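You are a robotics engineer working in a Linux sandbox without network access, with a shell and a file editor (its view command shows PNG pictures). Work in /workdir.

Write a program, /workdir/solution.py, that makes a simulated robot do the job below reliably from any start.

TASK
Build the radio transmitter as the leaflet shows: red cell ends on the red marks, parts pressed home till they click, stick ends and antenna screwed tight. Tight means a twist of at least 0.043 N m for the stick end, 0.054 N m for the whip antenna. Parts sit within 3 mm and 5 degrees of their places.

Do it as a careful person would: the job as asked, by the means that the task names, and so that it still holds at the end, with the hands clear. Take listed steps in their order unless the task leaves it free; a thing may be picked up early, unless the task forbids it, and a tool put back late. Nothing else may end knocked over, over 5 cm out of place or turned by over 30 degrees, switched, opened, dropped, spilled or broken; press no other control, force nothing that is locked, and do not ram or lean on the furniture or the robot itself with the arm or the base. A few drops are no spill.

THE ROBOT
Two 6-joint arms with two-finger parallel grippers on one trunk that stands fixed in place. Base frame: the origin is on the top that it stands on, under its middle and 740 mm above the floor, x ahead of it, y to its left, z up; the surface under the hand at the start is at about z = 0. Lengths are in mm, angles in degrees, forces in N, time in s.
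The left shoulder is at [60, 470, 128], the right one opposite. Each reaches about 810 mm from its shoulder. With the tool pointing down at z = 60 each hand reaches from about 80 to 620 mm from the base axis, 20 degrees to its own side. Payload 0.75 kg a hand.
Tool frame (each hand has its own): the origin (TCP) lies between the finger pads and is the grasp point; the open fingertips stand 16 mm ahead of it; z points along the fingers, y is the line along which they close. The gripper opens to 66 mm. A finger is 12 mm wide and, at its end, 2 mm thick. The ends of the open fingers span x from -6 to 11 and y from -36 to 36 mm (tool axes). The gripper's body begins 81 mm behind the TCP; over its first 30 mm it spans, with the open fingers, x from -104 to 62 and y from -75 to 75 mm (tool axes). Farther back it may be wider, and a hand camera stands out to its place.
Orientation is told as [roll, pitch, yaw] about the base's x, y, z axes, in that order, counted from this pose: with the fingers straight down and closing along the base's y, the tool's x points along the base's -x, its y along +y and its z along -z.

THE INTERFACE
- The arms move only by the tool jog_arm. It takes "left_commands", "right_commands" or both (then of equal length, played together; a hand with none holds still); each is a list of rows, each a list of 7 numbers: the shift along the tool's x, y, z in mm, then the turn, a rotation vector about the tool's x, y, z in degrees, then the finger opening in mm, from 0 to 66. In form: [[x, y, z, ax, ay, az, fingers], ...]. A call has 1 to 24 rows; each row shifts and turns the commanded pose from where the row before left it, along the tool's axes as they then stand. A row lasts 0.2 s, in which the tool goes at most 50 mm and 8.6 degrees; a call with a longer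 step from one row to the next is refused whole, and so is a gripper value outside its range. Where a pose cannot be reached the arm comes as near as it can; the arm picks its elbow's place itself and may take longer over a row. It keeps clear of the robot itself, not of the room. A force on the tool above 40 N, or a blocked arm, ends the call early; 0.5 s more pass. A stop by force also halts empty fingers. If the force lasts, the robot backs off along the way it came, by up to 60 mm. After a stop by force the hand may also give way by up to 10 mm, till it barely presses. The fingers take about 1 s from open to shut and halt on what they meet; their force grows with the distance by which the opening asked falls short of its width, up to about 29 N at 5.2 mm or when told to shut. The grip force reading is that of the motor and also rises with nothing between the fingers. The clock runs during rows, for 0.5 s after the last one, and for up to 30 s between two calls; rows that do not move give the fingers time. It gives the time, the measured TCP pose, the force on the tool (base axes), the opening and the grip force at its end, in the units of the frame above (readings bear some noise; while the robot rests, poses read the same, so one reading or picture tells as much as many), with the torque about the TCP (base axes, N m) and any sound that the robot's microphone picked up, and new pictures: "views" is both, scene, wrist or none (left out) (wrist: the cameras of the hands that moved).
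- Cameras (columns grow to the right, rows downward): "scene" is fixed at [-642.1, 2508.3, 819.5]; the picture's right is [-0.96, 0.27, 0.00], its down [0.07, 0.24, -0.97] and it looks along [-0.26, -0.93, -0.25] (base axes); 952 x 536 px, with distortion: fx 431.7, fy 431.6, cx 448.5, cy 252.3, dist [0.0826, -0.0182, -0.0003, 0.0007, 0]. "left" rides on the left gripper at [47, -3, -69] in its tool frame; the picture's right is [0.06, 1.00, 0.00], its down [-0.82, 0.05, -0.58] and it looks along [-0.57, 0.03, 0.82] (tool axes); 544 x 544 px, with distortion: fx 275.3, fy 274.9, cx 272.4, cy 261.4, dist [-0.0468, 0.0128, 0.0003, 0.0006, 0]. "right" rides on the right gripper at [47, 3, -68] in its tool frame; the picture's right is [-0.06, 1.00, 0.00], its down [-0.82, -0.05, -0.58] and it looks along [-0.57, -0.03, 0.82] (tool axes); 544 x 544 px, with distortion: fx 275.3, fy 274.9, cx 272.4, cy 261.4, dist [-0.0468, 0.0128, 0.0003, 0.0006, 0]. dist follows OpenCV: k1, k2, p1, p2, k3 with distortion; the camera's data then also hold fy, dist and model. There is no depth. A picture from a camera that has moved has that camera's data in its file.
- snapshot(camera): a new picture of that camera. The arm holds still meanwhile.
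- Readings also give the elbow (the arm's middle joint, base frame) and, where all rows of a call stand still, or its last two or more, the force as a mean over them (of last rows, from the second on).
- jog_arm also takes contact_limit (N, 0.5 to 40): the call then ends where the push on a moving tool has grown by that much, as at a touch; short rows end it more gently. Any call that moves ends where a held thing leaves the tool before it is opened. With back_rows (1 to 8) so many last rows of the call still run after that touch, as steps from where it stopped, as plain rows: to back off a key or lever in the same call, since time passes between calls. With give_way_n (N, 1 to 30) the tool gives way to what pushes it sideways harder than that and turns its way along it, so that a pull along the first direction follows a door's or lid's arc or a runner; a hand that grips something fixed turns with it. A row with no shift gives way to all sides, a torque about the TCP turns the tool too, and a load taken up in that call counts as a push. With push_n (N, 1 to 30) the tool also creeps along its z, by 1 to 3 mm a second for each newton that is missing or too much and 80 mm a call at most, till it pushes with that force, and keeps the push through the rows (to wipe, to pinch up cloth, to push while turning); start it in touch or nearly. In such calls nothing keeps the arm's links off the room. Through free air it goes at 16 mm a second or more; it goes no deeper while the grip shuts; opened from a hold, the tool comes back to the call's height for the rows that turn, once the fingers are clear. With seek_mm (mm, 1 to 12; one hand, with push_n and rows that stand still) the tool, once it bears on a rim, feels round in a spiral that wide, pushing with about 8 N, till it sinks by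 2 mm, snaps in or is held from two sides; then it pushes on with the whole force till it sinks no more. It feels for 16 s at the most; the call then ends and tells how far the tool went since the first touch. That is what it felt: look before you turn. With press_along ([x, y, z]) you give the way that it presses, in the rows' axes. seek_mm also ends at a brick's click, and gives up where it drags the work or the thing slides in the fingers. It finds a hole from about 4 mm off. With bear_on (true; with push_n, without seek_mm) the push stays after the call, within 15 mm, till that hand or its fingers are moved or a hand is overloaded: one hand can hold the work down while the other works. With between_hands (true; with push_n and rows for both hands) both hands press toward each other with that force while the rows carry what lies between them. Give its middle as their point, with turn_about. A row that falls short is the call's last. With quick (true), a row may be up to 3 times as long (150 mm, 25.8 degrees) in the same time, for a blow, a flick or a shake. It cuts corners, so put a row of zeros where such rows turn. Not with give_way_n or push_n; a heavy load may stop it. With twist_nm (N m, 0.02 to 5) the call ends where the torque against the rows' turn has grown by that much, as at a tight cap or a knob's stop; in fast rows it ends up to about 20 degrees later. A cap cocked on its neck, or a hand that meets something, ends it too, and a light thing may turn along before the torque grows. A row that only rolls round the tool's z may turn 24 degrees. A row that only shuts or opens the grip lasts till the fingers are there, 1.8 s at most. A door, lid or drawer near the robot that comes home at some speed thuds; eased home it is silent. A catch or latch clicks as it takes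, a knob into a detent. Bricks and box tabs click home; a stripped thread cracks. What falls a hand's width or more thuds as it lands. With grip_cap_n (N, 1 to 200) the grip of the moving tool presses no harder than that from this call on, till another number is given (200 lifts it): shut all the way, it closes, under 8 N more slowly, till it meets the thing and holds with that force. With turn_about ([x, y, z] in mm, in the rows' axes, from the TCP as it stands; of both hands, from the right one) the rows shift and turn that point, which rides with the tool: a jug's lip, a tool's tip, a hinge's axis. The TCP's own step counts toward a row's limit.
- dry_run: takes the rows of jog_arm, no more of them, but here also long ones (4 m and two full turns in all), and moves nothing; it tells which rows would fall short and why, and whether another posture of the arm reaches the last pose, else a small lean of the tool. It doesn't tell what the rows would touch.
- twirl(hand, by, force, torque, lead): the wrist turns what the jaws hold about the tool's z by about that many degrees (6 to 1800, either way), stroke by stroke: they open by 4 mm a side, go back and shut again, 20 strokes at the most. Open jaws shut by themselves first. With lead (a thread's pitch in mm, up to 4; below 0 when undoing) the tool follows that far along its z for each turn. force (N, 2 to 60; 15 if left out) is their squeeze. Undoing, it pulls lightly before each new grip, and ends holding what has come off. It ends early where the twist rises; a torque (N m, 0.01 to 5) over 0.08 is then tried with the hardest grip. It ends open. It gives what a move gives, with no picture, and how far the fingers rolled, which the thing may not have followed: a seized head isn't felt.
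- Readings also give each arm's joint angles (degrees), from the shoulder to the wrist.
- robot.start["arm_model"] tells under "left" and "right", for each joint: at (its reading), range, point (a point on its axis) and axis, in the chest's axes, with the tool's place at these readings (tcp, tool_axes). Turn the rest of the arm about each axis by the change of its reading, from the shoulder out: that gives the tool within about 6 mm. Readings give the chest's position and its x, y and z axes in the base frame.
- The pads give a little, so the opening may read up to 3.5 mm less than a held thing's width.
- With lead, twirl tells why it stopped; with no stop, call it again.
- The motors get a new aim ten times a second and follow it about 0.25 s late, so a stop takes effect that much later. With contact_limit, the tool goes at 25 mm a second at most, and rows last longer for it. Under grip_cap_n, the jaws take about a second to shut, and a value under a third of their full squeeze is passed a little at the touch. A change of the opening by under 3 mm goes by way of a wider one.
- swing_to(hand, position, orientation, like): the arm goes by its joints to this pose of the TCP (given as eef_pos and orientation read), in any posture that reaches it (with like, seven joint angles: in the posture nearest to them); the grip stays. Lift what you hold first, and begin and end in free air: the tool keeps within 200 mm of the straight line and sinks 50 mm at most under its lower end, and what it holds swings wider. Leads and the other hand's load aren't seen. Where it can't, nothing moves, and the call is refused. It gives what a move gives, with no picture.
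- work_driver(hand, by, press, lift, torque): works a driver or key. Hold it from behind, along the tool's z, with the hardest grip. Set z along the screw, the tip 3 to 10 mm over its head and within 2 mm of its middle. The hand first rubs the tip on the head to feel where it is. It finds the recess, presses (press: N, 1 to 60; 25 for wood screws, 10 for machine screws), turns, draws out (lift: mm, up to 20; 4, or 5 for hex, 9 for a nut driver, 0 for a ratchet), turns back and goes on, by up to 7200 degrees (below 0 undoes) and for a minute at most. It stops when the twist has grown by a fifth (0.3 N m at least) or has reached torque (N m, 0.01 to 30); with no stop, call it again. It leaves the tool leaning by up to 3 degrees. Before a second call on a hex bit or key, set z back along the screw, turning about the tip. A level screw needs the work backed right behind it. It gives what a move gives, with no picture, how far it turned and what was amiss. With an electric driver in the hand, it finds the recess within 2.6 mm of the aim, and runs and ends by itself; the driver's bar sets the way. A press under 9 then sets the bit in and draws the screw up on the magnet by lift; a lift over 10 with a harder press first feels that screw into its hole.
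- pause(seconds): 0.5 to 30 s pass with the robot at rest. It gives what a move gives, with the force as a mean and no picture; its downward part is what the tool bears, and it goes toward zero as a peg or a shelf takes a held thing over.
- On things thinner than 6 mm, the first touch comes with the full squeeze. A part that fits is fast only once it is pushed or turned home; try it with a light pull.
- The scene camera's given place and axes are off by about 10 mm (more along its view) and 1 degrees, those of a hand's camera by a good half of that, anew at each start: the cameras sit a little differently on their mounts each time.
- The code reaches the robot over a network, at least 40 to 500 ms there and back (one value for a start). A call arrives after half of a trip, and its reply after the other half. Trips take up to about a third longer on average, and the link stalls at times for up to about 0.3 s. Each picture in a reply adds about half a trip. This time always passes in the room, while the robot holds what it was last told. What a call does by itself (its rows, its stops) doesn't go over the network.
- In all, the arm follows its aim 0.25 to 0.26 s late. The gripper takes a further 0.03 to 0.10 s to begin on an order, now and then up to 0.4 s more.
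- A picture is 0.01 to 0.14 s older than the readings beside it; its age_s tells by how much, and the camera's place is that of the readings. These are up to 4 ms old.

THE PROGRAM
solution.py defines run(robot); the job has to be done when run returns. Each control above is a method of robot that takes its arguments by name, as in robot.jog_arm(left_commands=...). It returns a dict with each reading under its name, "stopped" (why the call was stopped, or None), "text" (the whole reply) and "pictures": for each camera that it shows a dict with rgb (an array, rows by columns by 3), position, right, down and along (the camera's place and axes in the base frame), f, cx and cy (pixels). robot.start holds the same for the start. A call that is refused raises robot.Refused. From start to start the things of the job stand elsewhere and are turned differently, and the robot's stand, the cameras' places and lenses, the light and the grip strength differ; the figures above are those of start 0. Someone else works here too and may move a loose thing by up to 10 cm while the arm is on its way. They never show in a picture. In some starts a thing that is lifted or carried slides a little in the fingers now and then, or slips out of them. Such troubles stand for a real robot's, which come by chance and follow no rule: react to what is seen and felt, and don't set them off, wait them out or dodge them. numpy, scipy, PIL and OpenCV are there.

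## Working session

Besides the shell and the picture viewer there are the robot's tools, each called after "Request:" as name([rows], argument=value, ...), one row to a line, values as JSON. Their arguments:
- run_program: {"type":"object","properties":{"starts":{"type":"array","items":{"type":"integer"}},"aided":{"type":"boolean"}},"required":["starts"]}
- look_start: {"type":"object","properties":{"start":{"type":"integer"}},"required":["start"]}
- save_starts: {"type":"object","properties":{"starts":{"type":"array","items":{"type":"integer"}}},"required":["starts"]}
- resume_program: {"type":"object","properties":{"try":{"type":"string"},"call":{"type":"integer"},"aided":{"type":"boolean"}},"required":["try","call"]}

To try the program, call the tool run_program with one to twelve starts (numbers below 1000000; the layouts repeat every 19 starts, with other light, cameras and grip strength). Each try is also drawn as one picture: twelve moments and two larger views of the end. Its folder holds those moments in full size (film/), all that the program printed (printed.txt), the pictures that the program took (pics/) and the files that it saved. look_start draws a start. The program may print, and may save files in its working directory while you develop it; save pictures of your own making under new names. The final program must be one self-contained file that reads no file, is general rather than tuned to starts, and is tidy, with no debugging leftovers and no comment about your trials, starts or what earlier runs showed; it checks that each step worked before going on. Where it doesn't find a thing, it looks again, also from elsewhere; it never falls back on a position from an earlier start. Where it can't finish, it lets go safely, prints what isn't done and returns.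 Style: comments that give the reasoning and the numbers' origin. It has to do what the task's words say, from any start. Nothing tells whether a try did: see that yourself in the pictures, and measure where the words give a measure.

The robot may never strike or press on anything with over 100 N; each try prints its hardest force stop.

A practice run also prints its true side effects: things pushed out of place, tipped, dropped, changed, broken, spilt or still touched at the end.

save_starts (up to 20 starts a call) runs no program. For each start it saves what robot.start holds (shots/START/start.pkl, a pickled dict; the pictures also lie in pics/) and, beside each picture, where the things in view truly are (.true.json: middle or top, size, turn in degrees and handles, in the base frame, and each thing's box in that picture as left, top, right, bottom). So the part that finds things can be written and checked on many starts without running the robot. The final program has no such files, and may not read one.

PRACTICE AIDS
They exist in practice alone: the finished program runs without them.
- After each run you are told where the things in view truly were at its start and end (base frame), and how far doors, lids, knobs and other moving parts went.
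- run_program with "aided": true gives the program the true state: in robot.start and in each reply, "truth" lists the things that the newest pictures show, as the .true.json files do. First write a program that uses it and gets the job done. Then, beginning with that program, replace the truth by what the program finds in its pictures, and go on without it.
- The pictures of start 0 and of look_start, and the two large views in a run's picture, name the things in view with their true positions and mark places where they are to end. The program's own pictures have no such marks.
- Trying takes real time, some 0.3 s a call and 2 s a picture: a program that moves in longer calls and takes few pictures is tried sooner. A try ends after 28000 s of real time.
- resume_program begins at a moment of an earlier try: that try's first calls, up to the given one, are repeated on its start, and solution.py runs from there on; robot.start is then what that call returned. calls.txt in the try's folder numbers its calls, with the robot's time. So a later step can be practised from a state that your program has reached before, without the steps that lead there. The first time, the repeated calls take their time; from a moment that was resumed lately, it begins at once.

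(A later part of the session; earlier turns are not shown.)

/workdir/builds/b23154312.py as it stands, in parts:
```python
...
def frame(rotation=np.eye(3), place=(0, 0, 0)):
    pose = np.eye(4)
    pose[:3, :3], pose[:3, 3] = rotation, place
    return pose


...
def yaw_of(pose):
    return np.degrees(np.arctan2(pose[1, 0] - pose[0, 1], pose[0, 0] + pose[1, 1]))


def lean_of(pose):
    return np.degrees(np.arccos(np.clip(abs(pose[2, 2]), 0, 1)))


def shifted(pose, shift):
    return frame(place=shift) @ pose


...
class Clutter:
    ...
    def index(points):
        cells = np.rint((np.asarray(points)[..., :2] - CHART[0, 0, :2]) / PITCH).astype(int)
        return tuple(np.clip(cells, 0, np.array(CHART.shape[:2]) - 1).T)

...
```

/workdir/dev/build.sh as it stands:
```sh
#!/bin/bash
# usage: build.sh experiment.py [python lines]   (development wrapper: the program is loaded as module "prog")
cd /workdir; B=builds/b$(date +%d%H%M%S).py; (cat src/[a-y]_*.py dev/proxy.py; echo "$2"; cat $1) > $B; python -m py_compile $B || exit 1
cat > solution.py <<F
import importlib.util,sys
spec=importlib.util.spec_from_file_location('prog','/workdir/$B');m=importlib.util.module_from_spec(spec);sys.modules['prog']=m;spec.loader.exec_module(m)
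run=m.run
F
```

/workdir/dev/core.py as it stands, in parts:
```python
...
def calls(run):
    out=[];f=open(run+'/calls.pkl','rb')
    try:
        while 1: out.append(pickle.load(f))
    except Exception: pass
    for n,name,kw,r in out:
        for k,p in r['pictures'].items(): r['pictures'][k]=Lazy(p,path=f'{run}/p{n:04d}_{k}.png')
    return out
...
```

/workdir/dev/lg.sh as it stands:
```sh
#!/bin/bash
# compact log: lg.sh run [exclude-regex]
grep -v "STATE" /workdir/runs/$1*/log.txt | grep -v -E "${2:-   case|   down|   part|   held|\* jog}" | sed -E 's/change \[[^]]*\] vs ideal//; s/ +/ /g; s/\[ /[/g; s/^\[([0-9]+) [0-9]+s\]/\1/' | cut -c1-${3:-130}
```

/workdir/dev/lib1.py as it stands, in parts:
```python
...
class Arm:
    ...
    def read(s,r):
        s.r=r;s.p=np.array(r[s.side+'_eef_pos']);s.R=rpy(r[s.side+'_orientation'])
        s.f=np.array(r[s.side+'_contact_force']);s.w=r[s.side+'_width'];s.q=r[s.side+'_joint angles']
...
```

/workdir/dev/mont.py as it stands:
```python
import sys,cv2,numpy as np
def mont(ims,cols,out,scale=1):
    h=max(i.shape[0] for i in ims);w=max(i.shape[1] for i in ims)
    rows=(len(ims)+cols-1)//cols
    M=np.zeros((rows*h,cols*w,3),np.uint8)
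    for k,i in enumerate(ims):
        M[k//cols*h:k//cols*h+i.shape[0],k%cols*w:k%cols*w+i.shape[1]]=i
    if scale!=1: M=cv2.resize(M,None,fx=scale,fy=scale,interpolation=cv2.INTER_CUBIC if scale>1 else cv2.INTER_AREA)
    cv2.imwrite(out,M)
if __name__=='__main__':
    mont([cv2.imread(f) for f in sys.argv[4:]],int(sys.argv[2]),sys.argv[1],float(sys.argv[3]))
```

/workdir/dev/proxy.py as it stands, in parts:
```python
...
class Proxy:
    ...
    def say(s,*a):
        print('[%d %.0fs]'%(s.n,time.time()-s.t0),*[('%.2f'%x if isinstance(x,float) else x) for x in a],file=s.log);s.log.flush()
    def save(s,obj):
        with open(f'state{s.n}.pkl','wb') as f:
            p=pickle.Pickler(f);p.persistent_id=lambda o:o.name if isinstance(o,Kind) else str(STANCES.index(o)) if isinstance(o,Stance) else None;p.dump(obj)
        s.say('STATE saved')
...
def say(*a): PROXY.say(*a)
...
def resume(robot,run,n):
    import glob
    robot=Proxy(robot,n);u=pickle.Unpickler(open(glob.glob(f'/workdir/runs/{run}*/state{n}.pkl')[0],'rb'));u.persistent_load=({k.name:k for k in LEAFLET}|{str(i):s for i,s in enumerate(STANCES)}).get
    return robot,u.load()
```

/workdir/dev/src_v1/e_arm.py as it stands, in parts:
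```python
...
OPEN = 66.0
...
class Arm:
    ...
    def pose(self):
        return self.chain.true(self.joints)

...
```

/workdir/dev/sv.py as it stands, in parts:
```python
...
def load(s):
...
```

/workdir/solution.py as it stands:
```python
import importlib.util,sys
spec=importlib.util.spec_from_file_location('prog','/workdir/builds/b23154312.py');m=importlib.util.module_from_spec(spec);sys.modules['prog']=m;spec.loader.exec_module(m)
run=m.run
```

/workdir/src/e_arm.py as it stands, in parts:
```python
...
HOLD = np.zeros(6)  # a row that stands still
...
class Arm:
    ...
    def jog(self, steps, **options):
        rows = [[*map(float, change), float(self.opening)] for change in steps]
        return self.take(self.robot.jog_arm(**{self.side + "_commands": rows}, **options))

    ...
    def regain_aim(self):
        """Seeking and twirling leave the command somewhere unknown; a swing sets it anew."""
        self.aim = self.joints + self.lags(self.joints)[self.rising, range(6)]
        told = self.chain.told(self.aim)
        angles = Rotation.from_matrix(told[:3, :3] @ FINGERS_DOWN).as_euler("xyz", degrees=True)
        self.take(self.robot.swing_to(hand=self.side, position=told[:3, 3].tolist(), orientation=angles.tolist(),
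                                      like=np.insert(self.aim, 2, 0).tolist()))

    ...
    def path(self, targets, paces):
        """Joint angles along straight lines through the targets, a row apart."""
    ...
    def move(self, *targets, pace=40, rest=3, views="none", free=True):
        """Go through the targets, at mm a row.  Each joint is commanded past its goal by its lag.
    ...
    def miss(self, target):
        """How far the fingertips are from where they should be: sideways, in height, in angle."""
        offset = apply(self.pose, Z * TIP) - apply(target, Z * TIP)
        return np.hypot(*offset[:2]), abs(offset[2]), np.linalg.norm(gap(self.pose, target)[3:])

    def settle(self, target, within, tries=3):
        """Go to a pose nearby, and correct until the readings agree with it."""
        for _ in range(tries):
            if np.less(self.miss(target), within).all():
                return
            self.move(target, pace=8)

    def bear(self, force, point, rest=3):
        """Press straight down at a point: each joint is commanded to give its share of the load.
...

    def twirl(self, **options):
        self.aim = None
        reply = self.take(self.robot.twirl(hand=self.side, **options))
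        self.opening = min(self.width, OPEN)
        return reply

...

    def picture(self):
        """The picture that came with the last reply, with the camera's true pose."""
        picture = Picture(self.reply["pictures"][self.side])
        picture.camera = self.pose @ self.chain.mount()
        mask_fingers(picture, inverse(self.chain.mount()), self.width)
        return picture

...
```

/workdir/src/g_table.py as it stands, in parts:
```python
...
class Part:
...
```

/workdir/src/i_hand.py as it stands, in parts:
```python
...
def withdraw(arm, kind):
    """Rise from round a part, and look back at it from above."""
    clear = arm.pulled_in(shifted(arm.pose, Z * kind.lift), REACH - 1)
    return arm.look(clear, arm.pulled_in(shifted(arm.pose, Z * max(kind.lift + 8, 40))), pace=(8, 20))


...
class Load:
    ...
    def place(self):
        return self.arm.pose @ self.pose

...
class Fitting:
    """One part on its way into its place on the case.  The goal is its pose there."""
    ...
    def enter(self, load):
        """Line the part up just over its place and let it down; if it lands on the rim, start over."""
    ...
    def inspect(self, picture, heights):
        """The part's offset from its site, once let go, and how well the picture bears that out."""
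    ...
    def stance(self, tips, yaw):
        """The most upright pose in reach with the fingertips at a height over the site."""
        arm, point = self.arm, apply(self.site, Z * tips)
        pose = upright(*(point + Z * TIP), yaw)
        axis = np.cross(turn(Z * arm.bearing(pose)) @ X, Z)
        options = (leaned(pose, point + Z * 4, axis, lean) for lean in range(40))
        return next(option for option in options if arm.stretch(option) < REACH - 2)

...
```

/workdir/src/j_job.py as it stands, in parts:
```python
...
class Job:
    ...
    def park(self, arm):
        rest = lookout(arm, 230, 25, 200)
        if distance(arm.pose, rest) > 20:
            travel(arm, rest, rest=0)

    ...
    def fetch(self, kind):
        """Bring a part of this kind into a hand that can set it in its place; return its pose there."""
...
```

```bash
cd /workdir; bash dev/lg.sh 020 "   case|   part|   held" 200; cat dev/core.py; ls runs/020_start0 | head -30; tail -30 runs/020_start0/calls.txt | cut -c1-200
```

```text
297 PLAN stick end [475.24 206.45] left 150 0 0.00 [-56. 16.] -150.00
302 down [0.22 0.88 0.37]
305 seen offset [-0.48 0.17 84.16 -1.3 -1.82 -0.28]
306 seen offset [0.37 -0.09 71.06 0.15 -0.07 0.05]
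307 peck [-0.24 -0.27 63.46 -0.16 0.01 -0.34]
308 lower to 60.50 [-1.48 0.2 62.5 -0.07 0.32 -0.14] F [-0.1 -0.5 13.1]
309 seen offset [-1.05 0.1 62.58 -1.55 -2.37 -0.19]
309 ENTERED stick end 0 63.06
312 LEFT AT stick end 0.85 49.10 [-0.68 -0.07 63.62 0.27 0.42 0. ]
312 centre [2.19 2.99 3.11] 0.00
314 LEFT AT stick end 0.81 44.99 [-0.47 -0.18 63.93 0.12 0.37 0. ]
314 centre [0.67 0.12 0.29] 0.00
315 * twirl None ['fingers rolled: 720.0', 'strokes: 6']
315 twirl None [-0.75 0.4 -1.43] 0.49 41.80
316 LEFT AT stick end 0.77 40.74 [-0.14 0. 61.99 0.03 0.16 0. ]
316 centre [0.83 3.44 0.49] 0.00
319 LEFT AT stick end 0.79 42.81 [-0.08 -0.03 62.22 0.09 0.33 0. ]
319 centre [1.06 0.8 0.25] 0.00
321 LEFT AT stick end 0.83 44.72 [-0.21 0.04 62.08 -0.03 0.19 0. ]
321 centre [1.49 0.76 0.21] 0.00
323 * twirl None ['fingers rolled: 720.0', 'strokes: 6']
323 twirl None [1.18 -0.17 4.19] 0.41 21.80
324 LEFT AT stick end 0.79 46.04 [0.03 0.43 61.06 0.11 0.51 0. ]
324 centre [2.86 3.24 0.41] 0.00
327 LEFT AT stick end 0.80 43.58 [-0.16 0.53 60.95 -0.01 0.41 0. ]
327 centre [0.47 0.39 0.13] 0.00
328 * twirl the twist at the wrist rose to the torque asked for ['fingers rolled: 670.0', 'strokes: 7', 'stopped: the twist at the wrist rose to the torque asked for']
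328 twirl the twist at the wrist rose to the torque asked for [1.38 2.41 15.28] 2.41 65.90
330 LEFT AT stick end 0.84 36.24 [-0.3 -0.1 58.92 0.27 -1.18 0. ]
330 DONE stick end True 
330 PLAN stick end [400.24 -71.55] right 240 0 0.04 [56. 16.] -60.00
335 down [0.72 0.1 0.15]
338 seen offset [0.25 0.82 84.59 1.42 -0.83 0.32]
339 seen offset [-0.71 1.26 69.1 0.07 -0.28 -0.18]
340 seen offset [0.06 -0.17 69.95 -0.1 -0.01 -0.02]
341 peck [-0.25 -0.77 62.03 -0.24 0.54 -0. ]
342 seen offset [-0.15 -0.62 62.33 -0.16 0.52 0. ]
342 ENTERED stick end 0 62.41
345 LEFT AT stick end 0.79 33.29 [0.01 -0.29 63.13 0.36 -0.11 0. ]
345 centre [1.07 1.27 2.62] 0.00
347 LEFT AT stick end 0.89 35.60 [-0. -0.25 63.09 0.91 -0.66 0. ]
347 centre [0.7 1.83 0.45] 0.00
349 LEFT AT stick end 0.79 32.27 [-0.02 -0.14 63.34 0.38 -0.5 0. ]
349 centre [0.48 0.15 0.18] 0.00
350 * twirl the arm has no room for the strokes ['fingers rolled: 442.0', 'strokes: 8', 'stopped: the arm has no room for the strokes']
350 twirl the arm has no room for the strokes [-0.99 2.58 4.06] 0.99 13.00
351 LEFT AT stick end 0.88 17.13 [0.05 0.27 62.2 -0.23 0.15 0. ]
351 centre [1.75 3.03 1.01] 0.00
354 LEFT AT stick end 0.88 18.81 [0.61 0.18 62.57 0.02 0.19 0. ]
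354 centre [0.57 0.35 0.33] 0.00
355 * twirl None ['fingers rolled: 274.0', 'strokes: 5']
355 twirl None [-1.15 -1.55 18.49] 1.02 65.80
356 LEFT AT stick end 0.93 45.40 [-0.22 0.03 62.05 -0.09 0.12 0. ]
356 centre [0.85 17.93 1.02] 0.00
359 LEFT AT stick end 0.82 33.48 [-0.08 0.35 61.01 -0.6 0.33 -0. ]
359 centre [0.95 1.03 0.26] 0.00
361 LEFT AT stick end 0.84 36.32 [-0.07 0.24 61.42 -0.5 0.04 -0. ]
361 centre [2.1 3.4 0.83] 0.00
363 * twirl None ['fingers rolled: 361.0', 'strokes: 4']
363 twirl None [-3.35 1.99 16.17] 0.90 65.90
364 LEFT AT stick end 0.91 44.08 [0.38 -0.7 61.25 0.12 0.26 -0. ]
364 centre [6.28 16.05 0.9 ] 0.00
365 Traceback (most recent call last):
 File "/workdir/builds/b23154312.py", line 1812, in run
 for k in (END,END,ANTENNA): job.install(k);robot.save(job)
 ~~~~~~~~~~~^^^
 File "/workdir/builds/b23154312.py", line 1729, in install
 fitting.screw()
 ~~~~~~~~~~~~~^^
 File "/workdir/builds/b23154312.py", line 1554, in screw
 arm.move(target, pace=3)
 ~~~~~~~~^^^^^^^^^^^^^^^^
 File "/workdir/builds/b23154312.py", line 852, in move
 for joints in self.path(targets, pace):
 ~~~~~~~~~^^^^^^^^^^^^^^^
 File "/workdir/builds/b23154312.py", line 829, in path
 raise Trouble("a pose is out of reach")
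prog.Trouble: a pose is out of reach

import glob,sys
sys.path.insert(0,'/workdir/dev')
for _f in sorted(glob.glob('/workdir/src/[a-y]_*.py')): exec(compile(open(_f).read(),_f,'exec'))
import pickle,time
from mont import mont
np.set_printoptions(precision=2,suppress=True,linewidth=170)
def draw(pic,items,scale=2,gam=.75,mask=True):
    im=(255*(np.clip(pic.colours[...,::-1],0,255)/255)**gam).astype(np.uint8)
    im=cv2.resize(im,None,fx=scale,fy=scale,interpolation=cv2.INTER_CUBIC)
    if mask:
        cs,_=cv2.findContours(cv2.resize(pic.free,None,fx=scale,fy=scale,interpolation=0),cv2.RETR_LIST,cv2.CHAIN_APPROX_SIMPLE);cv2.drawContours(im,cs,-1,(0,160,255),1)
    for shape,T in items:
        p,uv,n,t,w=shape.outline(pic,T)
        if len(p)==0: continue
        off,st=pic.edges(uv,n,t,2)
        for q,o,s in zip(uv,off,st): cv2.circle(im,tuple((((q+.5)*scale-.5)*16).astype(int).tolist()),14,(0,255,0) if abs(o)<1 and s>.09 else (255,0,255),-1,cv2.LINE_AA,4)
    return im
def fit_dims(keys,views,rounds=(4,3,2,2),verbose=True,sig=3):
    """views: list of dict(pic,make,pose,prior[,expected]); joint GN on D[keys] and the poses (Schur)."""
    D0={k:D[k] for k in keys}
    for v in views: v.setdefault('expected',v['pose'])
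    for reach in rounds:
        n=len(keys);H=np.eye(n)/sig**2;b=np.array([D0[k]-D[k] for k in keys])/sig**2;rs=[]
        for v in views:
            pic=v['pic'];shape=v['make']();f=fit_edges(pic,shape,v['pose'],v['prior'],v['expected'],(reach,reach));T=v['pose']=f.pose;v['fit']=f
            eq=edge_equations(pic,shape,T,reach)
            if eq is None: continue
            P,found,nn,J,w,clear=eq;uv=pic.project(apply(T,P));r=((found-uv)*nn).sum(1);t=w*clear/(1+(3.5*r/reach)**2)**2/EDGE_NOISE**2
            eye=inverse(T)[:3,3];allp=lambda s:np.concatenate([s.edges,*s._flanks(eye)])[:,0];A=allp(shape)
            from scipy.spatial import cKDTree
            idx=cKDTree(A).query(P)[1];K=np.zeros((len(P),n))
            for i,k in enumerate(keys):
                for e in (1e-4,-1e-4):
                    D[k]+=e;B=allp(v['make']());D[k]-=e
                    if len(B)==len(A): K[:,i]=((pic.project(apply(T,B[idx]))-uv)*nn).sum(1)/e;break
            Hjj=J.T@(J*t[:,None])+v['prior'];Hjk=J.T@(K*t[:,None]);S=np.linalg.solve(Hjj,Hjk)
            H+=K.T@(K*t[:,None])-Hjk.T@S;b+=K.T@(t*r)-S.T@(J.T@(t*r)+v['prior']@gap(T,v['expected']));rs+=list(r[clear>.5])
        d=np.linalg.solve(H,b)
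        for k,x in zip(keys,d): D[k]+=x
    sd=np.sqrt(np.diag(np.linalg.inv(H)))
    if verbose: print('median miss %.2f'%np.median(np.abs(rs)),'support %.2f'%np.mean([v['fit'].support for v in views]),' '.join('%s=%.2f(%.2f)'%(k,D[k],s) for k,s in zip(keys,sd)))
NAMES={'screen module':'screen','button module':'button','stick gimbal':'gimbal','gimbal bezel':'bezel','trim wheel':'wheel','stick end':'end','round cell':'cell','battery cover':'cover','whip antenna':'antenna'}
def zoom(pic,items,n=300,pad=1.35,**kw):
    shape,T=items[0];uv=shape.outline(pic,T,clipped=False)[1];c=(uv.min(0)+uv.max(0))/2;h=max(np.ptp(uv,axis=0).max()/2*pad,12);k=int(min(6,np.ceil(n/2/h)))
    im=draw(pic,items,k,**kw);M=np.array([[n/2/h/k,0,n/2-(c[0]+.5)*n/2/h],[0,n/2/h/k,n/2-(c[1]+.5)*n/2/h]])
    return cv2.warpAffine(im,M,(n,n))
def calls(run):
    out=[];f=open(run+'/calls.pkl','rb')
    try:
        while 1: out.append(pickle.load(f))
    except Exception: pass
    for n,name,kw,r in out:
        for k,p in r['pictures'].items(): r['pictures'][k]=Lazy(p,path=f'{run}/p{n:04d}_{k}.png')
    return out
class Lazy(dict):
    def __missing__(s,k):
        if k!='rgb': raise KeyError(k)
        return cv2.imread(s['path'])[...,::-1].copy()
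def last(k=1): return sorted(glob.glob('/workdir/runs/*'))[-k]
calls.pkl
calls.txt
film
film.png
fits.pkl
log.txt
p0297_right.png
p0299_left.png
p0304_left.png
p0305_left.png
p0306_left.png
p0309_left.png
p0312_left.png
p0314_left.png
p0316_left.png
p0319_left.png
p0321_left.png
p0324_left.png
p0327_left.png
p0330_left.png
p0332_right.png
p0337_right.png
p0338_right.png
p0339_right.png
p0340_right.png
p0342_right.png
p0345_right.png
p0347_right.png
p0349_right.png
p0351_right.png
336 855.7 s jog_arm
337 857.8 s jog_arm
338 860.5 s jog_arm
339 862.4 s jog_arm
340 863.9 s jog_arm
341 865.8 s jog_arm
342 866.5 s jog_arm
343 868.4 s jog_arm
344 869.4 s jog_arm
345 870.2 s jog_arm
346 871.7 s jog_arm
347 872.5 s jog_arm
348 874.0 s jog_arm
349 874.8 s jog_arm
350 929.1 s twirl
351 931.3 s jog_arm
352 932.7 s swing_to
353 935.0 s jog_arm
354 935.8 s jog_arm
355 1010.3 s twirl
356 1011.1 s jog_arm
357 1012.1 s swing_to
358 1014.5 s jog_arm
359 1015.2 s jog_arm
360 1016.8 s jog_arm
361 1017.6 s jog_arm
362 1019.3 s jog_arm
363 1102.0 s twirl
364 1102.8 s jog_arm
365 1103.7 s swing_to
```

```bash
cd /workdir; cat > tmp/q.py <<'E'
import sys;sys.path.insert(0,'dev')
from core import *
C=calls('runs/020_start0')
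for n,name,kw,r in C:
    if n in (314,315,322,323,327,328,349,350,354,355,362,363,365):
        s='left' if n<331 else 'right'
        print(n,name,r['clock'],r[s+'_joint angles'],r[s+'_eef_pos'],r[s+'_orientation'],r[s+'_width'],r[s+'_ft_torque'])
import pickle
st=pickle.load(open('shots/0/start.pkl','rb')) if glob.glob('shots/0/start.pkl') else None
print(st['arm_model']['right'])
print(C[-3][3]['text'][:1500])
E
python tmp/q.py
```

```text
314 jog_arm 629.6 [52.8, 24.5, 0.0, 83.9, -0.6, 73.6, -40.9] [337.4, 107.8, 81.7] [-0.9, 1.9, -93.9] 24.3 [-0.1, -0.01, 0.01]
315 twirl 689.3 [52.7, 24.9, 0.0, 83.1, -0.3, 74.7, -39.5] [337.2, 107.2, 83.3] [-1.4, 2.1, -92.3] 41.8 [0.02, 0.03, -0.03]
322 jog_arm 697.2 [52.8, 24.3, 0.0, 84.2, -0.3, 72.9, -39.4] [337.6, 106.6, 81.7] [-0.7, 1.2, -92.2] 41.8 [0.09, 0.08, 0.03]
323 twirl 747.2 [52.7, 24.3, 0.0, 85.4, -0.4, 71.9, -37.2] [336.2, 109.2, 75.7] [-0.7, 1.5, -90.0] 21.8 [0.0, -0.01, 0.02]
327 jog_arm 751.4 [52.4, 24.2, 0.0, 85.2, -0.4, 72.6, -37.5] [337.7, 111.4, 78.3] [-0.9, 1.7, -90.0] 21.8 [-0.09, -0.04, 0.0]
328 twirl 839.7 [52.1, 23.8, 0.0, 88.8, -0.5, 67.1, -40.2] [340.3, 112.7, 63.2] [0.6, 0.0, -92.5] 65.9 [0.0, 0.01, 0.03]
349 jog_arm 874.8 [58.6, 42.6, 0.0, 52.1, 0.6, 87.4, -30.0] [339.2, -9.2, 84.1] [1.6, 1.5, 88.5] 24.3 [0.12, -0.04, 0.02]
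350 twirl 929.1 [58.8, 43.6, 0.0, 51.1, 0.5, 88.5, 149.3] [336.9, -8.7, 80.3] [-2.0, -2.5, -90.5] 13.0 [0.14, -0.08, 0.0]
354 jog_arm 935.8 [58.6, 41.5, 0.0, 54.2, 1.0, 86.2, 149.2] [335.9, -11.6, 83.5] [-1.8, -1.2, -90.7] 13.1 [-0.07, 0.02, 0.0]
355 twirl 1010.3 [58.6, 41.2, 0.0, 58.4, 1.3, 81.7, 148.7] [334.7, -12.3, 64.6] [-1.8, -0.5, -90.4] 65.8 [0.09, -0.02, 0.02]
362 jog_arm 1019.3 [58.8, 41.5, 0.0, 54.4, 0.6, 86.5, 149.2] [334.6, -12.5, 82.7] [-1.7, -1.8, -90.4] 65.8 [-0.05, 0.03, -0.02]
363 twirl 1102.0 [58.3, 41.0, 0.0, 58.5, 1.3, 81.9, 175.4] [336.2, -14.9, 66.0] [-1.4, -1.4, -117.3] 65.9 [0.1, -0.1, 0.0]
365 swing_to 1103.7 [58.2, 41.0, 0.0, 58.5, 1.4, 81.7, 175.2] [336.7, -14.2, 66.0] [-1.5, -1.2, -117.3] 65.9 [0.02, 0.04, 0.04]
{'at': [50.29, 9.01, 0.0, 73.0, 0.08, 98.56, 50.21], 'range': [[-175.0, 175.0], [-104.0, 70.0], [0.0, 0.0], [2.0, 178.0], [-175.0, 175.0], [-105.0, 126.0], [-175.0, 175.0]], 'point': [[60.0, -470.0, -48.0], [60.0, -470.0, 0.0], [60.0, -470.0, 0.0], [127.6, -388.6, 287.0], [254.1, -236.2, 314.8], [317.4, -160.0, 328.7], [316.6, -160.8, 223.9]], 'axis': [[0.0, 0.0, 1.0], [-0.7693, 0.6389, 0.0], [0.0, 0.0, 0.0], [-0.7693, 0.6389, 0.0], [0.6327, 0.7618, 0.1389], [-0.7694, 0.6387, 0.0014], [-0.0075, -0.0068, -0.9999]], 'slides': [False, False, False, False, False, False, False], 'tcp': [316.0, -161.4, 128.9], 'tool_axes': [[-1.0, -0.0008, 0.0067], [-0.0009, 1.0, -0.0068], [-0.0067, -0.0068, -1.0]]}
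clock: 1102.0
left_eef_pos: [258.6, 375.3, 202.5]
left_orientation: [0.3, 1.3, -28.8]
left_contact_force: [0.3, 0.2, -0.9]
left_mean force: [0.01, 0.04, 0.08]
left_ft_torque: [0.02, 0.04, 0.0]
left_width: 65.9
left_gripper_force: 0.0
left_joint angles: [25.8, -25.3, 0.0, 119.6, -0.3, 87.0, -3.1]
left_elbow: [-7.0, 502.0, 425.1]
right_eef_pos: [336.2, -14.9, 66.0]
right_orientation: [-1.4, -1.4, -117.3]
right_contact_force: [-2.5, -2.4, -0.7]
right_mean force: [-0.89, -2.19, 0.03]
right_ft_torque: [0.1, -0.1, 0.0]
right_width: 65.9
right_gripper_force: 0.1
right_joint angles: [58.3, 41.0, 0.0, 58.5, 1.3, 81.9, 175.4]
right_elbow: [186.9, -263.9, 315.0]
chest position: [0.1, 0.1, 127.9]
chest axes: [[1.0, 0.0, 0.0], [0.0, 1.0, 0.0], [0.0, 0.0, 1.0]]
fingers rolled: 361.0
strokes: 4
```

```bash
cd /workdir; ls runs/020_start0/film; cat runs/020_start0/printed.txt | head; python - <<'E'
import cv2,glob
for f in sorted(glob.glob('runs/020_start0/film/*')): print(f, cv2.imread(f).shape if f.endswith('png') else '')
E
```

```text
00_79s.png
01_102s.png
02_132s.png
03_166s.png
04_209s.png
05_261s.png
06_307s.png
07_385s.png
08_475s.png
09_586s.png
10_840s.png
11_1104s.png
runs/020_start0/film/00_79s.png (400, 640, 3)
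runs/020_start0/film/01_102s.png (400, 640, 3)
runs/020_start0/film/02_132s.png (400, 640, 3)
runs/020_start0/film/03_166s.png (400, 640, 3)
runs/020_start0/film/04_209s.png (400, 640, 3)
runs/020_start0/film/05_261s.png (400, 640, 3)
runs/020_start0/film/06_307s.png (400, 640, 3)
runs/020_start0/film/07_385s.png (400, 640, 3)
runs/020_start0/film/08_475s.png (400, 640, 3)
runs/020_start0/film/09_586s.png (400, 640, 3)
runs/020_start0/film/10_840s.png (400, 640, 3)
runs/020_start0/film/11_1104s.png (400, 640, 3)
```

View /workdir/runs/020_start0/film.png

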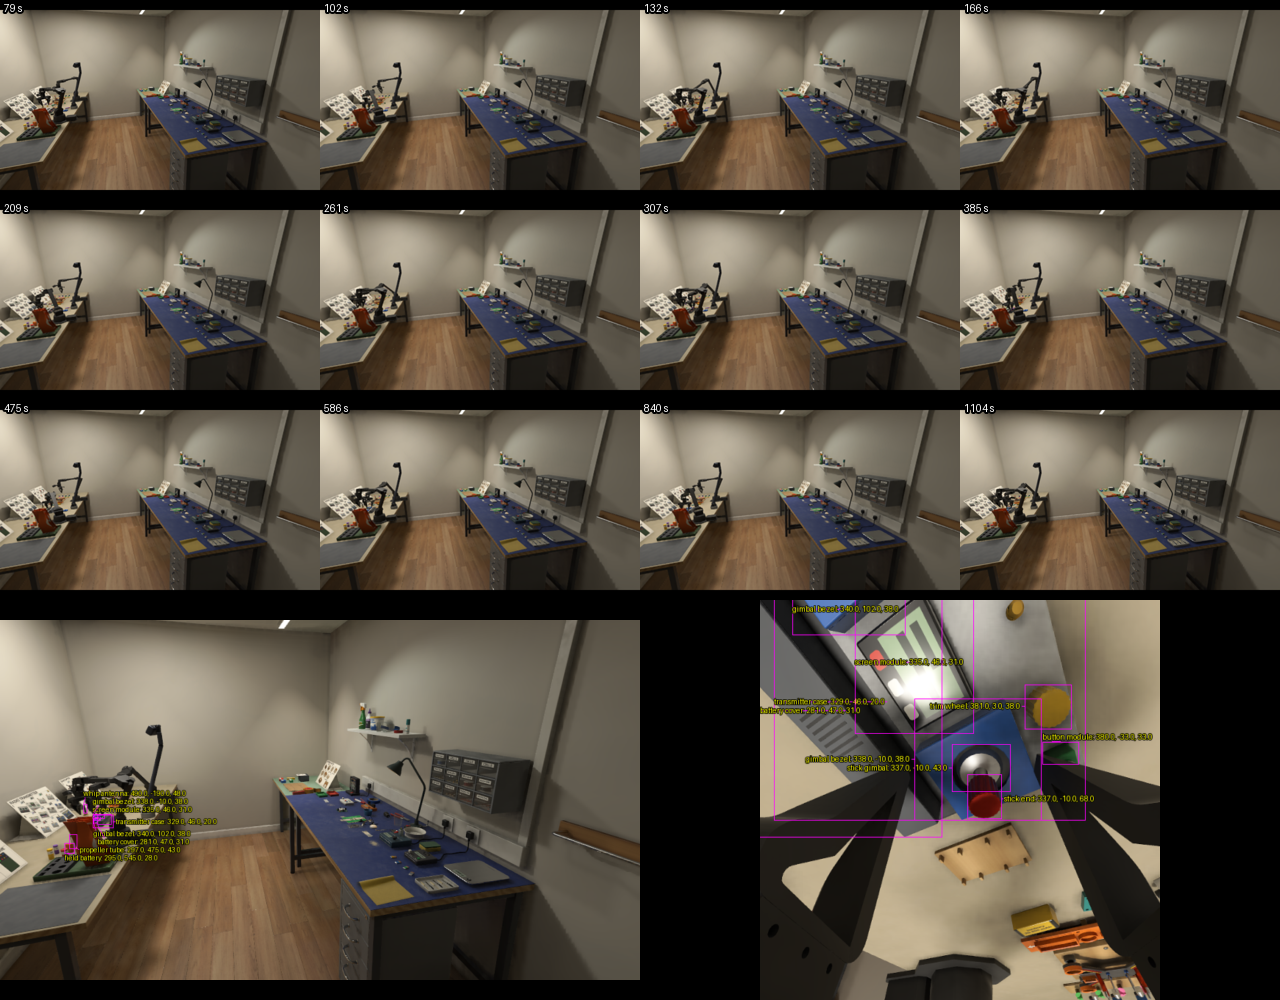

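```bash
cd /workdir; cp -r src dev/src_v3; python - <<'E'
import re
p='src/e_arm.py';s=open(p).read()
a=s.index('    def twirl(self');b=s.index('    def picture(self')
s=s[:a]+'''    def spin(self, angle, pace=23.5, **options):
        """Turn the last joint alone, so that the tool keeps its axis; tell why it stopped, if it did."""
        if self.aim is None:
            self.regain_aim()
        rows, aim, self.aim = int(abs(angle) / pace) + 1, self.aim, None
        stopped = self.jog([np.r_[0, 0, 0, Z * angle / rows]] * rows + [HOLD], **options)["stopped"]
        self.aim, self.rising[5] = None if stopped else aim + angle * np.eye(6)[5], angle > 0
        return stopped

    def grip(self, opening, **options):
        self.opening = min(opening, OPEN)
        self.jog([HOLD], **options)

'''+s[b:]
s=s.replace('"""Seeking and twirling leave the command somewhere unknown; a swing sets it anew."""','"""A call that is stopped leaves the command somewhere unknown; a swing sets it anew."""')
open(p,'w').write(s)
E
cat > dev/x8.py <<'E'
import traceback
def tq(arm): return np.array(arm.reply[arm.side+'_ft_torque']),np.array(arm.reply[arm.side+'_contact_force'])
def screw(self,load):
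    arm,kind=self.arm,self.kind;height=gap(self.site,load.place)[2]
    for stroke in range(12):
        arm.grip(0,grip_cap_n=12)
        say('  gripped',arm.width,arm.reply[arm.side+'_gripper_force'],gap(self.site,arm.pose)[:3],*tq(arm))
        arm.move(shifted(arm.pose,-Z*1.0),pace=3,rest=0,free=False)
        j=arm.joints[5]
        st=arm.spin(160-arm.joints[5],16,twist_nm=1.4*kind.twist)
        say('  stroke',stroke,st,arm.joints[5]-j,gap(self.site,arm.pose)[:3],lean_of(arm.pose),arm.width,*tq(arm),arm.sounds)
        arm.grip(kind.size[0]+10)
        say('  opened',gap(self.site,arm.pose)[:3],*tq(arm))
        if st: 
            self.stops=getattr(self,'stops',0)+1
            if self.stops==3: break
        arm.spin(-160-arm.joints[5],views='wrist')
        offset,support=self.inspect(arm.picture(),(height,height-1.5))
        height=offset[2] if support>.4 else height
        target=self.stance(height+kind.grip,yaw_of(arm.pose@frame(FINGERS_DOWN)))
        say('  centre',np.array(arm.miss(target)),lean_of(target))
        arm.settle(target,(0.7,1.5,1),2)
        say('  centred',np.array(arm.miss(target)))
    arm.grip(arm.opening,grip_cap_n=200)
def run(robot):
    robot,job=resume(robot,'020',330)
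    try:
        for kind in (END,ANTENNA):
            goal=job.fetch(kind);load=job.load;arm=load.arm
            f,arm.sounds=Fitting(job.table,arm,kind,goal),''
            f.enter(load);arm.bear(0,load.place[:3,3]);robot.save((job,f))
            screw(f,load);job.load=None;job.table.loose.remove(load.part)
            f.inspect(withdraw(arm,kind),(kind.seat,kind.seat-3,kind.seat-6))
            job.table.fitted.append(Part(kind,goal));robot.save(job)
        for a in job.arms: job.park(a)
    except Exception: say(traceback.format_exc())
E
bash dev/build.sh dev/x8.py
```

```text
(no output)
```

Request:
resume_program(try="020_start0", call=330, aided=true)

```text
start 0: the program ran to its end; ended at 1096 s after 127 calls; force stops 0; side effects: none; picture: runs/021_start0/film.png
truly, at the start (base frame, mm): transmitter case middle [334.0, 50.0, 20.0], turned -90.0 degrees; stick gimbal middle [489.0, 283.0, 23.0], turned -86.0 degrees; screen module middle [235.0, 196.0, 11.0], turned -81.0 degrees; gimbal bezel middle [310.0, 246.0, 8.0], turned 152.0 degrees; stick end middle [468.0, 207.0, 8.0], turned -179.0 degrees; button module middle [211.0, -307.0, 14.0], turned 172.0 degrees; trim wheel middle [507.0, -55.0, 8.0], turned 178.0 degrees; round cell middle [102.0, -30.0, 9.0], turned -158.0 degrees; gimbal bezel middle [98.0, 92.0, 8.0], turned -10.0 degrees; stick end middle [393.0, -71.0, 8.0], turned -162.0 degrees; button module middle [364.0, -212.0, 14.0], turned -86.0 degrees; trim wheel middle [437.0, -215.0, 8.0], turned -92.0 degrees; round cell middle [219.0, -5.0, 9.0], turned -114.0 degrees; battery cover middle [444.0, -28.0, 11.0], turned -97.0 degrees; whip antenna middle [490.0, -190.0, 48.0], turned -90.0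 degrees; drone battery middle [290.0, -280.0, 11.0], turned -84.0 degrees
truly, at the end (base frame, mm): transmitter case middle [327.0, 49.0, 20.0], turned -95.0 degrees; stick gimbal middle [342.0, 104.0, 43.0], turned 175.0 degrees; stick gimbal middle [332.0, -7.0, 43.0], turned -4.0 degrees; screen module middle [333.0, 49.0, 31.0], turned -95.0 degrees; gimbal bezel middle [342.0, 104.0, 38.0], turned 85.0 degrees; gimbal bezel middle [333.0, -7.0, 38.0], turned -95.0 degrees; stick end middle [332.0, -7.0, 66.0], turned -154.0 degrees; button module middle [374.0, -33.0, 33.0], turned -94.0 degrees; trim wheel middle [377.0, 3.0, 38.0], turned -64.0 degrees; battery cover middle [280.0, 53.0, 31.0], turned -95.0 degrees; whip antenna middle [380.0, 45.0, 75.0], turned -162.0 degrees; top deck middle [316.0, -360.0, 16.0], turned -90.0 degrees; drone battery middle [290.0, -280.0, 11.0], turned -84.0 degrees; transmitter leaflet middle [639.0, 50.0, 133.0], turned -90.0 degrees; flight controller middle [380.0, -280.0, 4.0], turned -102.0 degrees; quadcopter frame middle [365.0, -530.0, 36.0], turned -90.0 degrees
```

```bash
cd /workdir; bash dev/lg.sh 021 "   case|   part|   held|opened|\* jog" 190
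```

```text
330 PLAN stick end [400.24 -71.55] right 240 0 0.04 [56. 16.] -60.00
335 down [0.36 0.5 0.14]
338 seen offset [1.12 0.16 81.24 0.41 -0.62 0.03]
339 seen offset [-1.26 0.73 71.08 -0.35 0.01 -0.05]
340 seen offset [-0.98 0.31 71.29 0.26 0.26 -0.03]
341 seen offset [-0.09 0.33 70.84 0.1 0.14 -0.05]
342 peck [0.38 -0.59 62.99 0.03 -0.17 -0.05]
343 lower to 60.50 [0.34 -0.83 62.54 -0.32 0.03 -0.14] F [5.2 7.7 1.5]
344 seen offset [0.4 -0.41 62.9 0.33 -0.47 -0.11]
344 ENTERED stick end 0 62.99
346 gripped 12.80 12.20 [0.69 0.39 80.63] [0.06 -0.15 0. ] [-0.5 -1.9 -2.3]
348 stroke 0 None 189.67 [0.67 0.36 80.04] 1.79 12.80 [-0.09 -0.01 0.05] [3.9 6.1 7.3] 
350 LEFT AT stick end 0.92 39.07 [0.48 0.16 62.4 -0.23 -0.33 0. ]
350 centre [1.55 3.55 1.61] 0.00
352 centred [0.73 0.33 0.25]
353 gripped 12.60 9.60 [0.81 -0.49 82.09] [-0.04 -0.02 0. ] [-0.2 -2.1 0.5]
355 stroke 1 None 318.24 [0.64 0.42 77.57] 0.37 12.60 [-0.08 0.03 0.04] [3.2 4. 7.8] 
357 LEFT AT stick end 0.93 41.05 [0.34 0.01 61.82 -0.23 -0.48 0. ]
357 centre [1.85 6.73 0.54] 0.00
359 centred [1.35 1.1 0.39]
360 gripped 12.60 9.30 [-2.86 -0.85 80.94] [0.03 0.08 -0.01] [-1.6 -1.9 1.6]
362 stroke 2 None 319.37 [-2.53 -0.68 78.92] 0.40 12.50 [-0.18 0.08 0.05] [0.8 3.4 4.1] 
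364 LEFT AT stick end 0.92 39.84 [0.15 0.64 61.29 -0.18 -0.42 -0. ]
364 centre [0.45 5.11 0.16] 0.00
366 centred [1.66 2.17 0.59]
367 gripped 12.60 10.20 [1.4 0.82 79.22] [0.03 -0.07 0. ] [2.1 2.9 0.1]
369 stroke 3 None 318.70 [2.73 0.72 78.74] 0.32 12.60 [0.08 -0.17 0.03] [-0.6 -0.8 0.4] 
371 LEFT AT stick end 0.88 36.46 [0.2 0.02 60.57 -0.06 -0.44 -0. ]
371 centre [0.27 0.47 0.27] 0.00
371 centred [0.27 0.47 0.27]
372 gripped 12.60 11.00 [-0.24 0.33 80.31] [-0.03 0.02 0. ] [1.6 2.7 0.5]
374 stroke 4 None 319.75 [0.33 0.34 79.93] 0.10 12.60 [-0.08 0.01 0.04] [1. 1.5 0.3] 
376 LEFT AT stick end 0.87 36.21 [0.42 0.17 60.3 -0.3 -0.37 -0. ]
376 centre [0.32 0.16 0.17] 0.00
376 centred [0.32 0.16 0.17]
377 gripped 13.00 9.00 [0.22 0.01 80.16] [-0.05 0.03 0. ] [2. 3.6 3.6]
379 stroke 5 None 319.06 [0.23 0.46 79.68] 0.43 12.80 [-0.08 0.02 0. ] [2.9 4.5 2.8] 
381 LEFT AT stick end 0.94 39.52 [0.3 0.25 59.68 -0.21 -0.51 0. ]
381 centre [1.43 1.02 0.24] 0.00
383 centred [0.62 1.92 0.49]
384 gripped 13.00 8.40 [0.6 -0. 78.17] [0.09 -0.08 -0.02] [0. 1.2 -0.5]
386 stroke 6 None 318.59 [1.55 0.49 78. ] 0.27 13.00 [0.07 -0.1 0.02] [2.5 2.5 -1.3] 
388 LEFT AT stick end 0.95 39.02 [0.6 0.3 58.95 -0.29 -0.48 0. ]
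388 centre [1.42 0.7 0.27] 0.00
389 centred [0.63 0.25 0.25]
390 gripped 13.10 8.40 [-0.44 0.27 78.8 ] [0.04 -0.08 0. ] [-3.4 -5.4 0.5]
392 stroke 7 stopped in row 11 (right hand): the torque grew by the amount asked; the commanded pose is now the measured one 127.06 [1.48 2.11 73.57] 0.50 12.30 [-0.03 0.02 0.01] [-0.9 -0.2 
395 LEFT AT stick end 0.96 43.57 [0.52 0.31 58.75 -0.1 -0.32 -0. ]
395 centre [4.1 9.54 1.25] 0.00
397 centred [0.62 0.93 0.19]
398 gripped 13.00 8.60 [0.88 0.37 80.07] [0.11 -0.14 0.01] [1.1 0.6 0. ]
400 stroke 8 None 319.36 [2.84 0.65 81.81] 0.21 13.00 [-0.05 0.01 0.07] [2.8 4.6 -0.6] 
402 LEFT AT stick end 0.88 34.33 [0.2 0.15 58.56 -0.19 -0.22 -0. ]
402 centre [1.39 5.09 0.33] 0.00
404 centred [1.4 1.38 0.53]
405 gripped 13.00 8.90 [0.87 0.49 75.05] [-0.11 0.02 0. ] [1. 1.4 4.3]
407 stroke 9 stopped in row 3 (right hand): the torque grew by the amount asked; the commanded pose is now the measured one 36.95 [1.03 -0.13 73.46] 0.26 12.30 [0.04 0.03 -0.03] [-1.3 -1.8 -
410 LEFT AT stick end 0.95 43.50 [0.17 0.53 58.84 -0.2 -0.43 -0. ]
410 centre [2.77 9.92 0.85] 0.00
411 centred [0.33 0.81 0.1 ]
412 gripped 13.00 8.40 [-0.22 0.7 81.75] [0. 0.05 -0.03] [0.8 2.5 -1. ]
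414 stroke 10 stopped in row 5 (right hand): the torque grew by the amount asked; the commanded pose is now the measured one 49.90 [0.5 0.27 79.03] 0.16 13.10 [-0.03 0.11 -0.04] [0.8 2.6 1. 
418 LEFT AT stick end 0.95 28.45 [0.67 -0.29 56.95 0.53 0.82 -0. ]
418 PLAN antenna [497.24 -190.55] right 120 0 9.00 relay [150. -45.] -30.00
426 down [0.83 0.29 0.22]
431 lower to 1.48 [-0.29 -0.61 1.43 -0.16 0.02 -0.3 ] F [-0.6 -2.1 0.6]
432 lower to -2.07 [-0.21 -0.03 0.14 -0.02 -0.02 -0.19] F [-0.5 -0.8 13.7]
435 PLAN antenna [149.75 -43.83] left 300 0 0.00 [0. 59.] 90.00
444 down [3. 1.28 0.69]
447 seen offset [1.03 -0.43 59.27 -0.42 -0.22 0.11]
448 seen offset [-0.25 -0.18 43. -0.26 -0.04 0.03]
449 peck [-0.23 0.29 35.28 0.14 0.04 -0.17]
450 lower to 31.50 [0.4 0.35 34.08 0.06 -0.01 -0.27] F [-0.8 -0.1 11.4]
451 seen offset [-0.22 1.26 34.16 0.3 0.22 0.34]
451 ENTERED antenna 0 34.22
453 gripped 11.00 12.60 [1. -2.44 72.42] [-0.12 -0.03 -0.01] [-3.4 4.1 -1.1]
455 stroke 0 None -161.11 [0.35 0.26 69.98] 2.59 11.20 [0.04 0.07 0.06] [-0.6 4.5 6.2] 
457 LEFT AT antenna 0.26 40.86 [-0.75 -0.83 35.34 -0.05 1.05 -0. ]
457 centre [3.15 2.33 2.11] 0.00
457 Traceback (most recent call last):
 File "/workdir/builds/b23162655.py", line 1839, in run
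 screw(f,load);job.load=None;job.table.loose.remove(load.part)
 ~~~~~^^^^^^^^
 File "/workdir/builds/b23162655.py", line 1829, in screw
 arm.settle(target,(0.7,1.5,1),2)
 ~~~~~~~~~~^^^^^^^^^^^^^^^^^^^^^^
 File "/workdir/builds/b23162655.py", line 875, in settle
 self.move(target, pace=8)
 ~~~~~~~~~^^^^^^^^^^^^^^^^
 File "/workdir/builds/b23162655.py", line 852, in move
 for joints in self.path(targets, pace):
 ~~~~~~~~~^^^^^^^^^^^^^^^
 File "/workdir/builds/b23162655.py", line 829, in path
 raise Trouble("a pose is out of reach")
prog.Trouble: a pose is out of reach
```

```bash
cd /workdir; bash dev/lg.sh 021 "   part|   held|LEFT|centre|\* jog|seen|peck|lower|down" 230 | cut -c1-250 | sed 's/stopped in row \([0-9]*\).*measured one/STOP\1/'; cd dev; python see.py -r 021 426 427 432 434 443 445 451 457 -c 60,480,60,480 -s 0.8 -k 4
```

```text
330 PLAN stick end [400.24 -71.55] right 240 0 0.04 [56. 16.] -60.00
338 case 0.72 405.68 [-0.22 -0.16 -0.17 0.03 -0.15 0.01]
339 case 0.68 382.12 [0.06 0.08 -0.28 -0. -0.21 0.02]
340 case 0.69 389.50 [-0.06 -0.13 -0.17 -0.02 -0.18 -0.03]
341 case 0.71 396.31 [0.12 0.04 -0.29 -0.02 -0.18 0.02]
344 case 0.71 398.54 [-0.05 -0.13 -0.44 -0.03 -0.22 -0.02]
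344 ENTERED stick end 0 62.99
346 gripped 12.80 12.20 [0.69 0.39 80.63] [0.06 -0.15 0. ] [-0.5 -1.9 -2.3]
348 stroke 0 None 189.67 [0.67 0.36 80.04] 1.79 12.80 [-0.09 -0.01 0.05] [3.9 6.1 7.3] 
349 opened [0.67 0.36 80.04] [-0.05 0.05 0. ] [1.9 2.3 0.9]
350 case 0.60 474.71 [-0.05 0.22 -0.22 0.49 -0.1 0.27]
353 gripped 12.60 9.60 [0.81 -0.49 82.09] [-0.04 -0.02 0. ] [-0.2 -2.1 0.5]
355 stroke 1 None 318.24 [0.64 0.42 77.57] 0.37 12.60 [-0.08 0.03 0.04] [3.2 4. 7.8] 
356 opened [0.56 0.47 77.47] [-0.07 0.05 -0.01] [1.2 3.2 1.8]
357 case 0.61 459.86 [0.32 -0.07 0.02 0.48 -0.1 -0.05]
360 gripped 12.60 9.30 [-2.86 -0.85 80.94] [0.03 0.08 -0.01] [-1.6 -1.9 1.6]
362 stroke 2 None 319.37 [-2.53 -0.68 78.92] 0.40 12.50 [-0.18 0.08 0.05] [0.8 3.4 4.1] 
363 opened [-2.53 -0.68 78.82] [-0.08 0.05 -0.02] [1.7 2.8 0.7]
364 case 0.58 448.27 [-0.72 0.67 -0.02 0.46 -0.04 0.38]
367 gripped 12.60 10.20 [1.4 0.82 79.22] [0.03 -0.07 0. ] [2.1 2.9 0.1]
369 stroke 3 None 318.70 [2.73 0.72 78.74] 0.32 12.60 [0.08 -0.17 0.03] [-0.6 -0.8 0.4] 
370 opened [2.72 0.5 79.14] [-0.02 -0.04 0.03] [-0.7 0.2 -0.5]
371 case 0.60 465.83 [0.99 -1.28 -0.36 0.43 -0.04 -0.85]
372 gripped 12.60 11.00 [-0.24 0.33 80.31] [-0.03 0.02 0. ] [1.6 2.7 0.5]
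374 stroke 4 None 319.75 [0.33 0.34 79.93] 0.10 12.60 [-0.08 0.01 0.04] [1. 1.5 0.3] 
375 opened [0.42 0.29 80.03] [0.01 -0.02 -0.05] [1.3 1.9 0.3]
376 case 0.59 462.18 [0.07 0.02 -0.37 0.43 -0.06 0.05]
377 gripped 13.00 9.00 [0.22 0.01 80.16] [-0.05 0.03 0. ] [2. 3.6 3.6]
379 stroke 5 None 319.06 [0.23 0.46 79.68] 0.43 12.80 [-0.08 0.02 0. ] [2.9 4.5 2.8] 
380 opened [0.06 0.56 79.77] [-0.02 0.07 0. ] [1.8 1.6 0.3]
381 case 0.59 460.67 [0.06 0.04 -0.1 0.45 -0.08 -0.01]
384 gripped 13.00 8.40 [0.6 -0. 78.17] [0.09 -0.08 -0.02] [0. 1.2 -0.5]
386 stroke 6 None 318.59 [1.55 0.49 78. ] 0.27 13.00 [0.07 -0.1 0.02] [2.5 2.5 -1.3] 
387 opened [1.91 0.51 78.39] [0.1 -0.04 -0.01] [0.6 1.4 -1.8]
388 case 0.61 468.01 [0.07 -0.48 -0.03 0.43 -0.06 -0.27]
390 gripped 13.10 8.40 [-0.44 0.27 78.8 ] [0.04 -0.08 0. ] [-3.4 -5.4 0.5]
392 stroke 7 STOP11 127.06 [1.48 2.11 73.57] 0.50 12.30 [-0.03 0.02 0.01] [-0.9 -0.2 0.9] 
393 opened [1.63 1.34 73.56] [0. 0.02 -0.03] [-0.3 -1.3 -0.4]
395 case 0.57 412.58 [0.28 -0.28 0.16 0.47 -0.06 -0.36]
398 gripped 13.00 8.60 [0.88 0.37 80.07] [0.11 -0.14 0.01] [1.1 0.6 0. ]
400 stroke 8 None 319.36 [2.84 0.65 81.81] 0.21 13.00 [-0.05 0.01 0.07] [2.8 4.6 -0.6] 
401 opened [2.97 0.69 81.81] [-0.03 0.06 -0.01] [1.7 1.5 0.7]
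402 case 0.61 488.34 [2.46 -1.17 -0.14 0.42 -0.05 -1.5 ]
405 gripped 13.00 8.90 [0.87 0.49 75.05] [-0.11 0.02 0. ] [1. 1.4 4.3]
407 stroke 9 STOP3 36.95 [1.03 -0.13 73.46] 0.26 12.30 [0.04 0.03 -0.03] [-1.3 -1.8 -0.2] 
408 opened [0.95 -0.09 73.45] [-0.03 0.03 0.02] [0. -0.4 0.6]
410 case 0.61 447.16 [0.17 -0.33 -0.11 0.47 -0.07 0.06]
412 gripped 13.00 8.40 [-0.22 0.7 81.75] [0. 0.05 -0.03] [0.8 2.5 -1. ]
414 stroke 10 STOP5 49.90 [0.5 0.27 79.03] 0.16 13.10 [-0.03 0.11 -0.04] [0.8 2.6 1. ] 
415 opened [0.45 0.18 79.03] [0.01 0.03 -0.05] [0. -0.6 -1.5]
418 case 0.75 641.42 [-0.37 0.91 -0.03 0.25 0.07 -0.32]
418 PLAN antenna [497.24 -190.55] right 120 0 9.00 relay [150. -45.] -30.00
435 PLAN antenna [149.75 -43.83] left 300 0 0.00 [0. 59.] 90.00
447 case 0.57 302.15 [-0.07 -0.54 0.57 0.07 0.04 -0.02]
448 case 0.52 239.52 [0.14 0.15 0.19 0.2 0.23 0.16]
451 case 0.53 215.27 [0.72 0.66 0.02 0.21 -0.02 -0.61]
451 ENTERED antenna 0 34.22
453 gripped 11.00 12.60 [1. -2.44 72.42] [-0.12 -0.03 -0.01] [-3.4 4.1 -1.1]
455 stroke 0 None -161.11 [0.35 0.26 69.98] 2.59 11.20 [0.04 0.07 0.06] [-0.6 4.5 6.2] 
456 opened [1.26 -1.71 68.66] [0.06 0.02 -0.01] [1.3 -1.1 1.1]
457 case 0.40 146.62 [-0.17 3.31 0.41 -0.04 -0.03 -1.19]
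457 Traceback (most recent call last):
 File "/workdir/builds/b23162655.py", line 1839, in run
 screw(f,load);job.load=None;job.table.loose.remove(load.part)
 ~~~~~^^^^^^^^
 File "/workdir/builds/b23162655.py", line 1829, in screw
 arm.settle(target,(0.7,1.5,1),2)
 ~~~~~~~~~~^^^^^^^^^^^^^^^^^^^^^^
 File "/workdir/builds/b23162655.py", line 875, in settle
 self.move(target, pace=8)
 ~~~~~~~~~^^^^^^^^^^^^^^^^
 File "/workdir/builds/b23162655.py", line 852, in move
 for joints in self.path(targets, pace):
 ~~~~~~~~~^^^^^^^^^^^^^^^
 File "/workdir/builds/b23162655.py", line 829, in path
 raise Trouble("a pose is out of reach")
prog.Trouble: a pose is out of reach
Traceback (most recent call last):
  File "/workdir/dev/see.py", line 25, in <module>
    show(a.r if '/' in a.r else glob.glob('/workdir/runs/'+a.r+'*')[0],a.n,tuple(map(int,a.c.split(','))),a.s,a.k,not a.p)
    ~~~~^^^^^^^^^^^^^^^^^^^^^^^^^^^^^^^^^^^^^^^^^^^^^^^^^^^^^^^^^^^^^^^^^^^^^^^^^^^^^^^^^^^^^^^^^^^^^^^^^^^^^^^^^^^^^^^^^^
  File "/workdir/dev/see.py", line 12, in show
    side=[k for k in C[n][3]['pictures'] if k!='scene'][0];pic=Picture(C[n][3]['pictures'][side]);items=[]
         ~~~~~~~~~~~~~~~~~~~~~~~~~~~~~~~~~~~~~~~~~~~~~~^^^
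IndexError: list index out of range
```

```bash
cd /workdir; ls runs/021_start0/p04[2-5]*
```

```text
runs/021_start0/p0420_right.png
runs/021_start0/p0428_right.png
runs/021_start0/p0429_right.png
runs/021_start0/p0435_right.png
runs/021_start0/p0437_left.png
runs/021_start0/p0446_left.png
runs/021_start0/p0447_left.png
runs/021_start0/p0448_left.png
runs/021_start0/p0451_left.png
runs/021_start0/p0457_left.png
```

```bash
cd /workdir/dev; rm -f ../tmp/a.png; python see.py -r 021 420 428 429 435 437 446 451 457 -c 0,544,0,544 -s 0.72 -k 4
```

```text
(no output)
```

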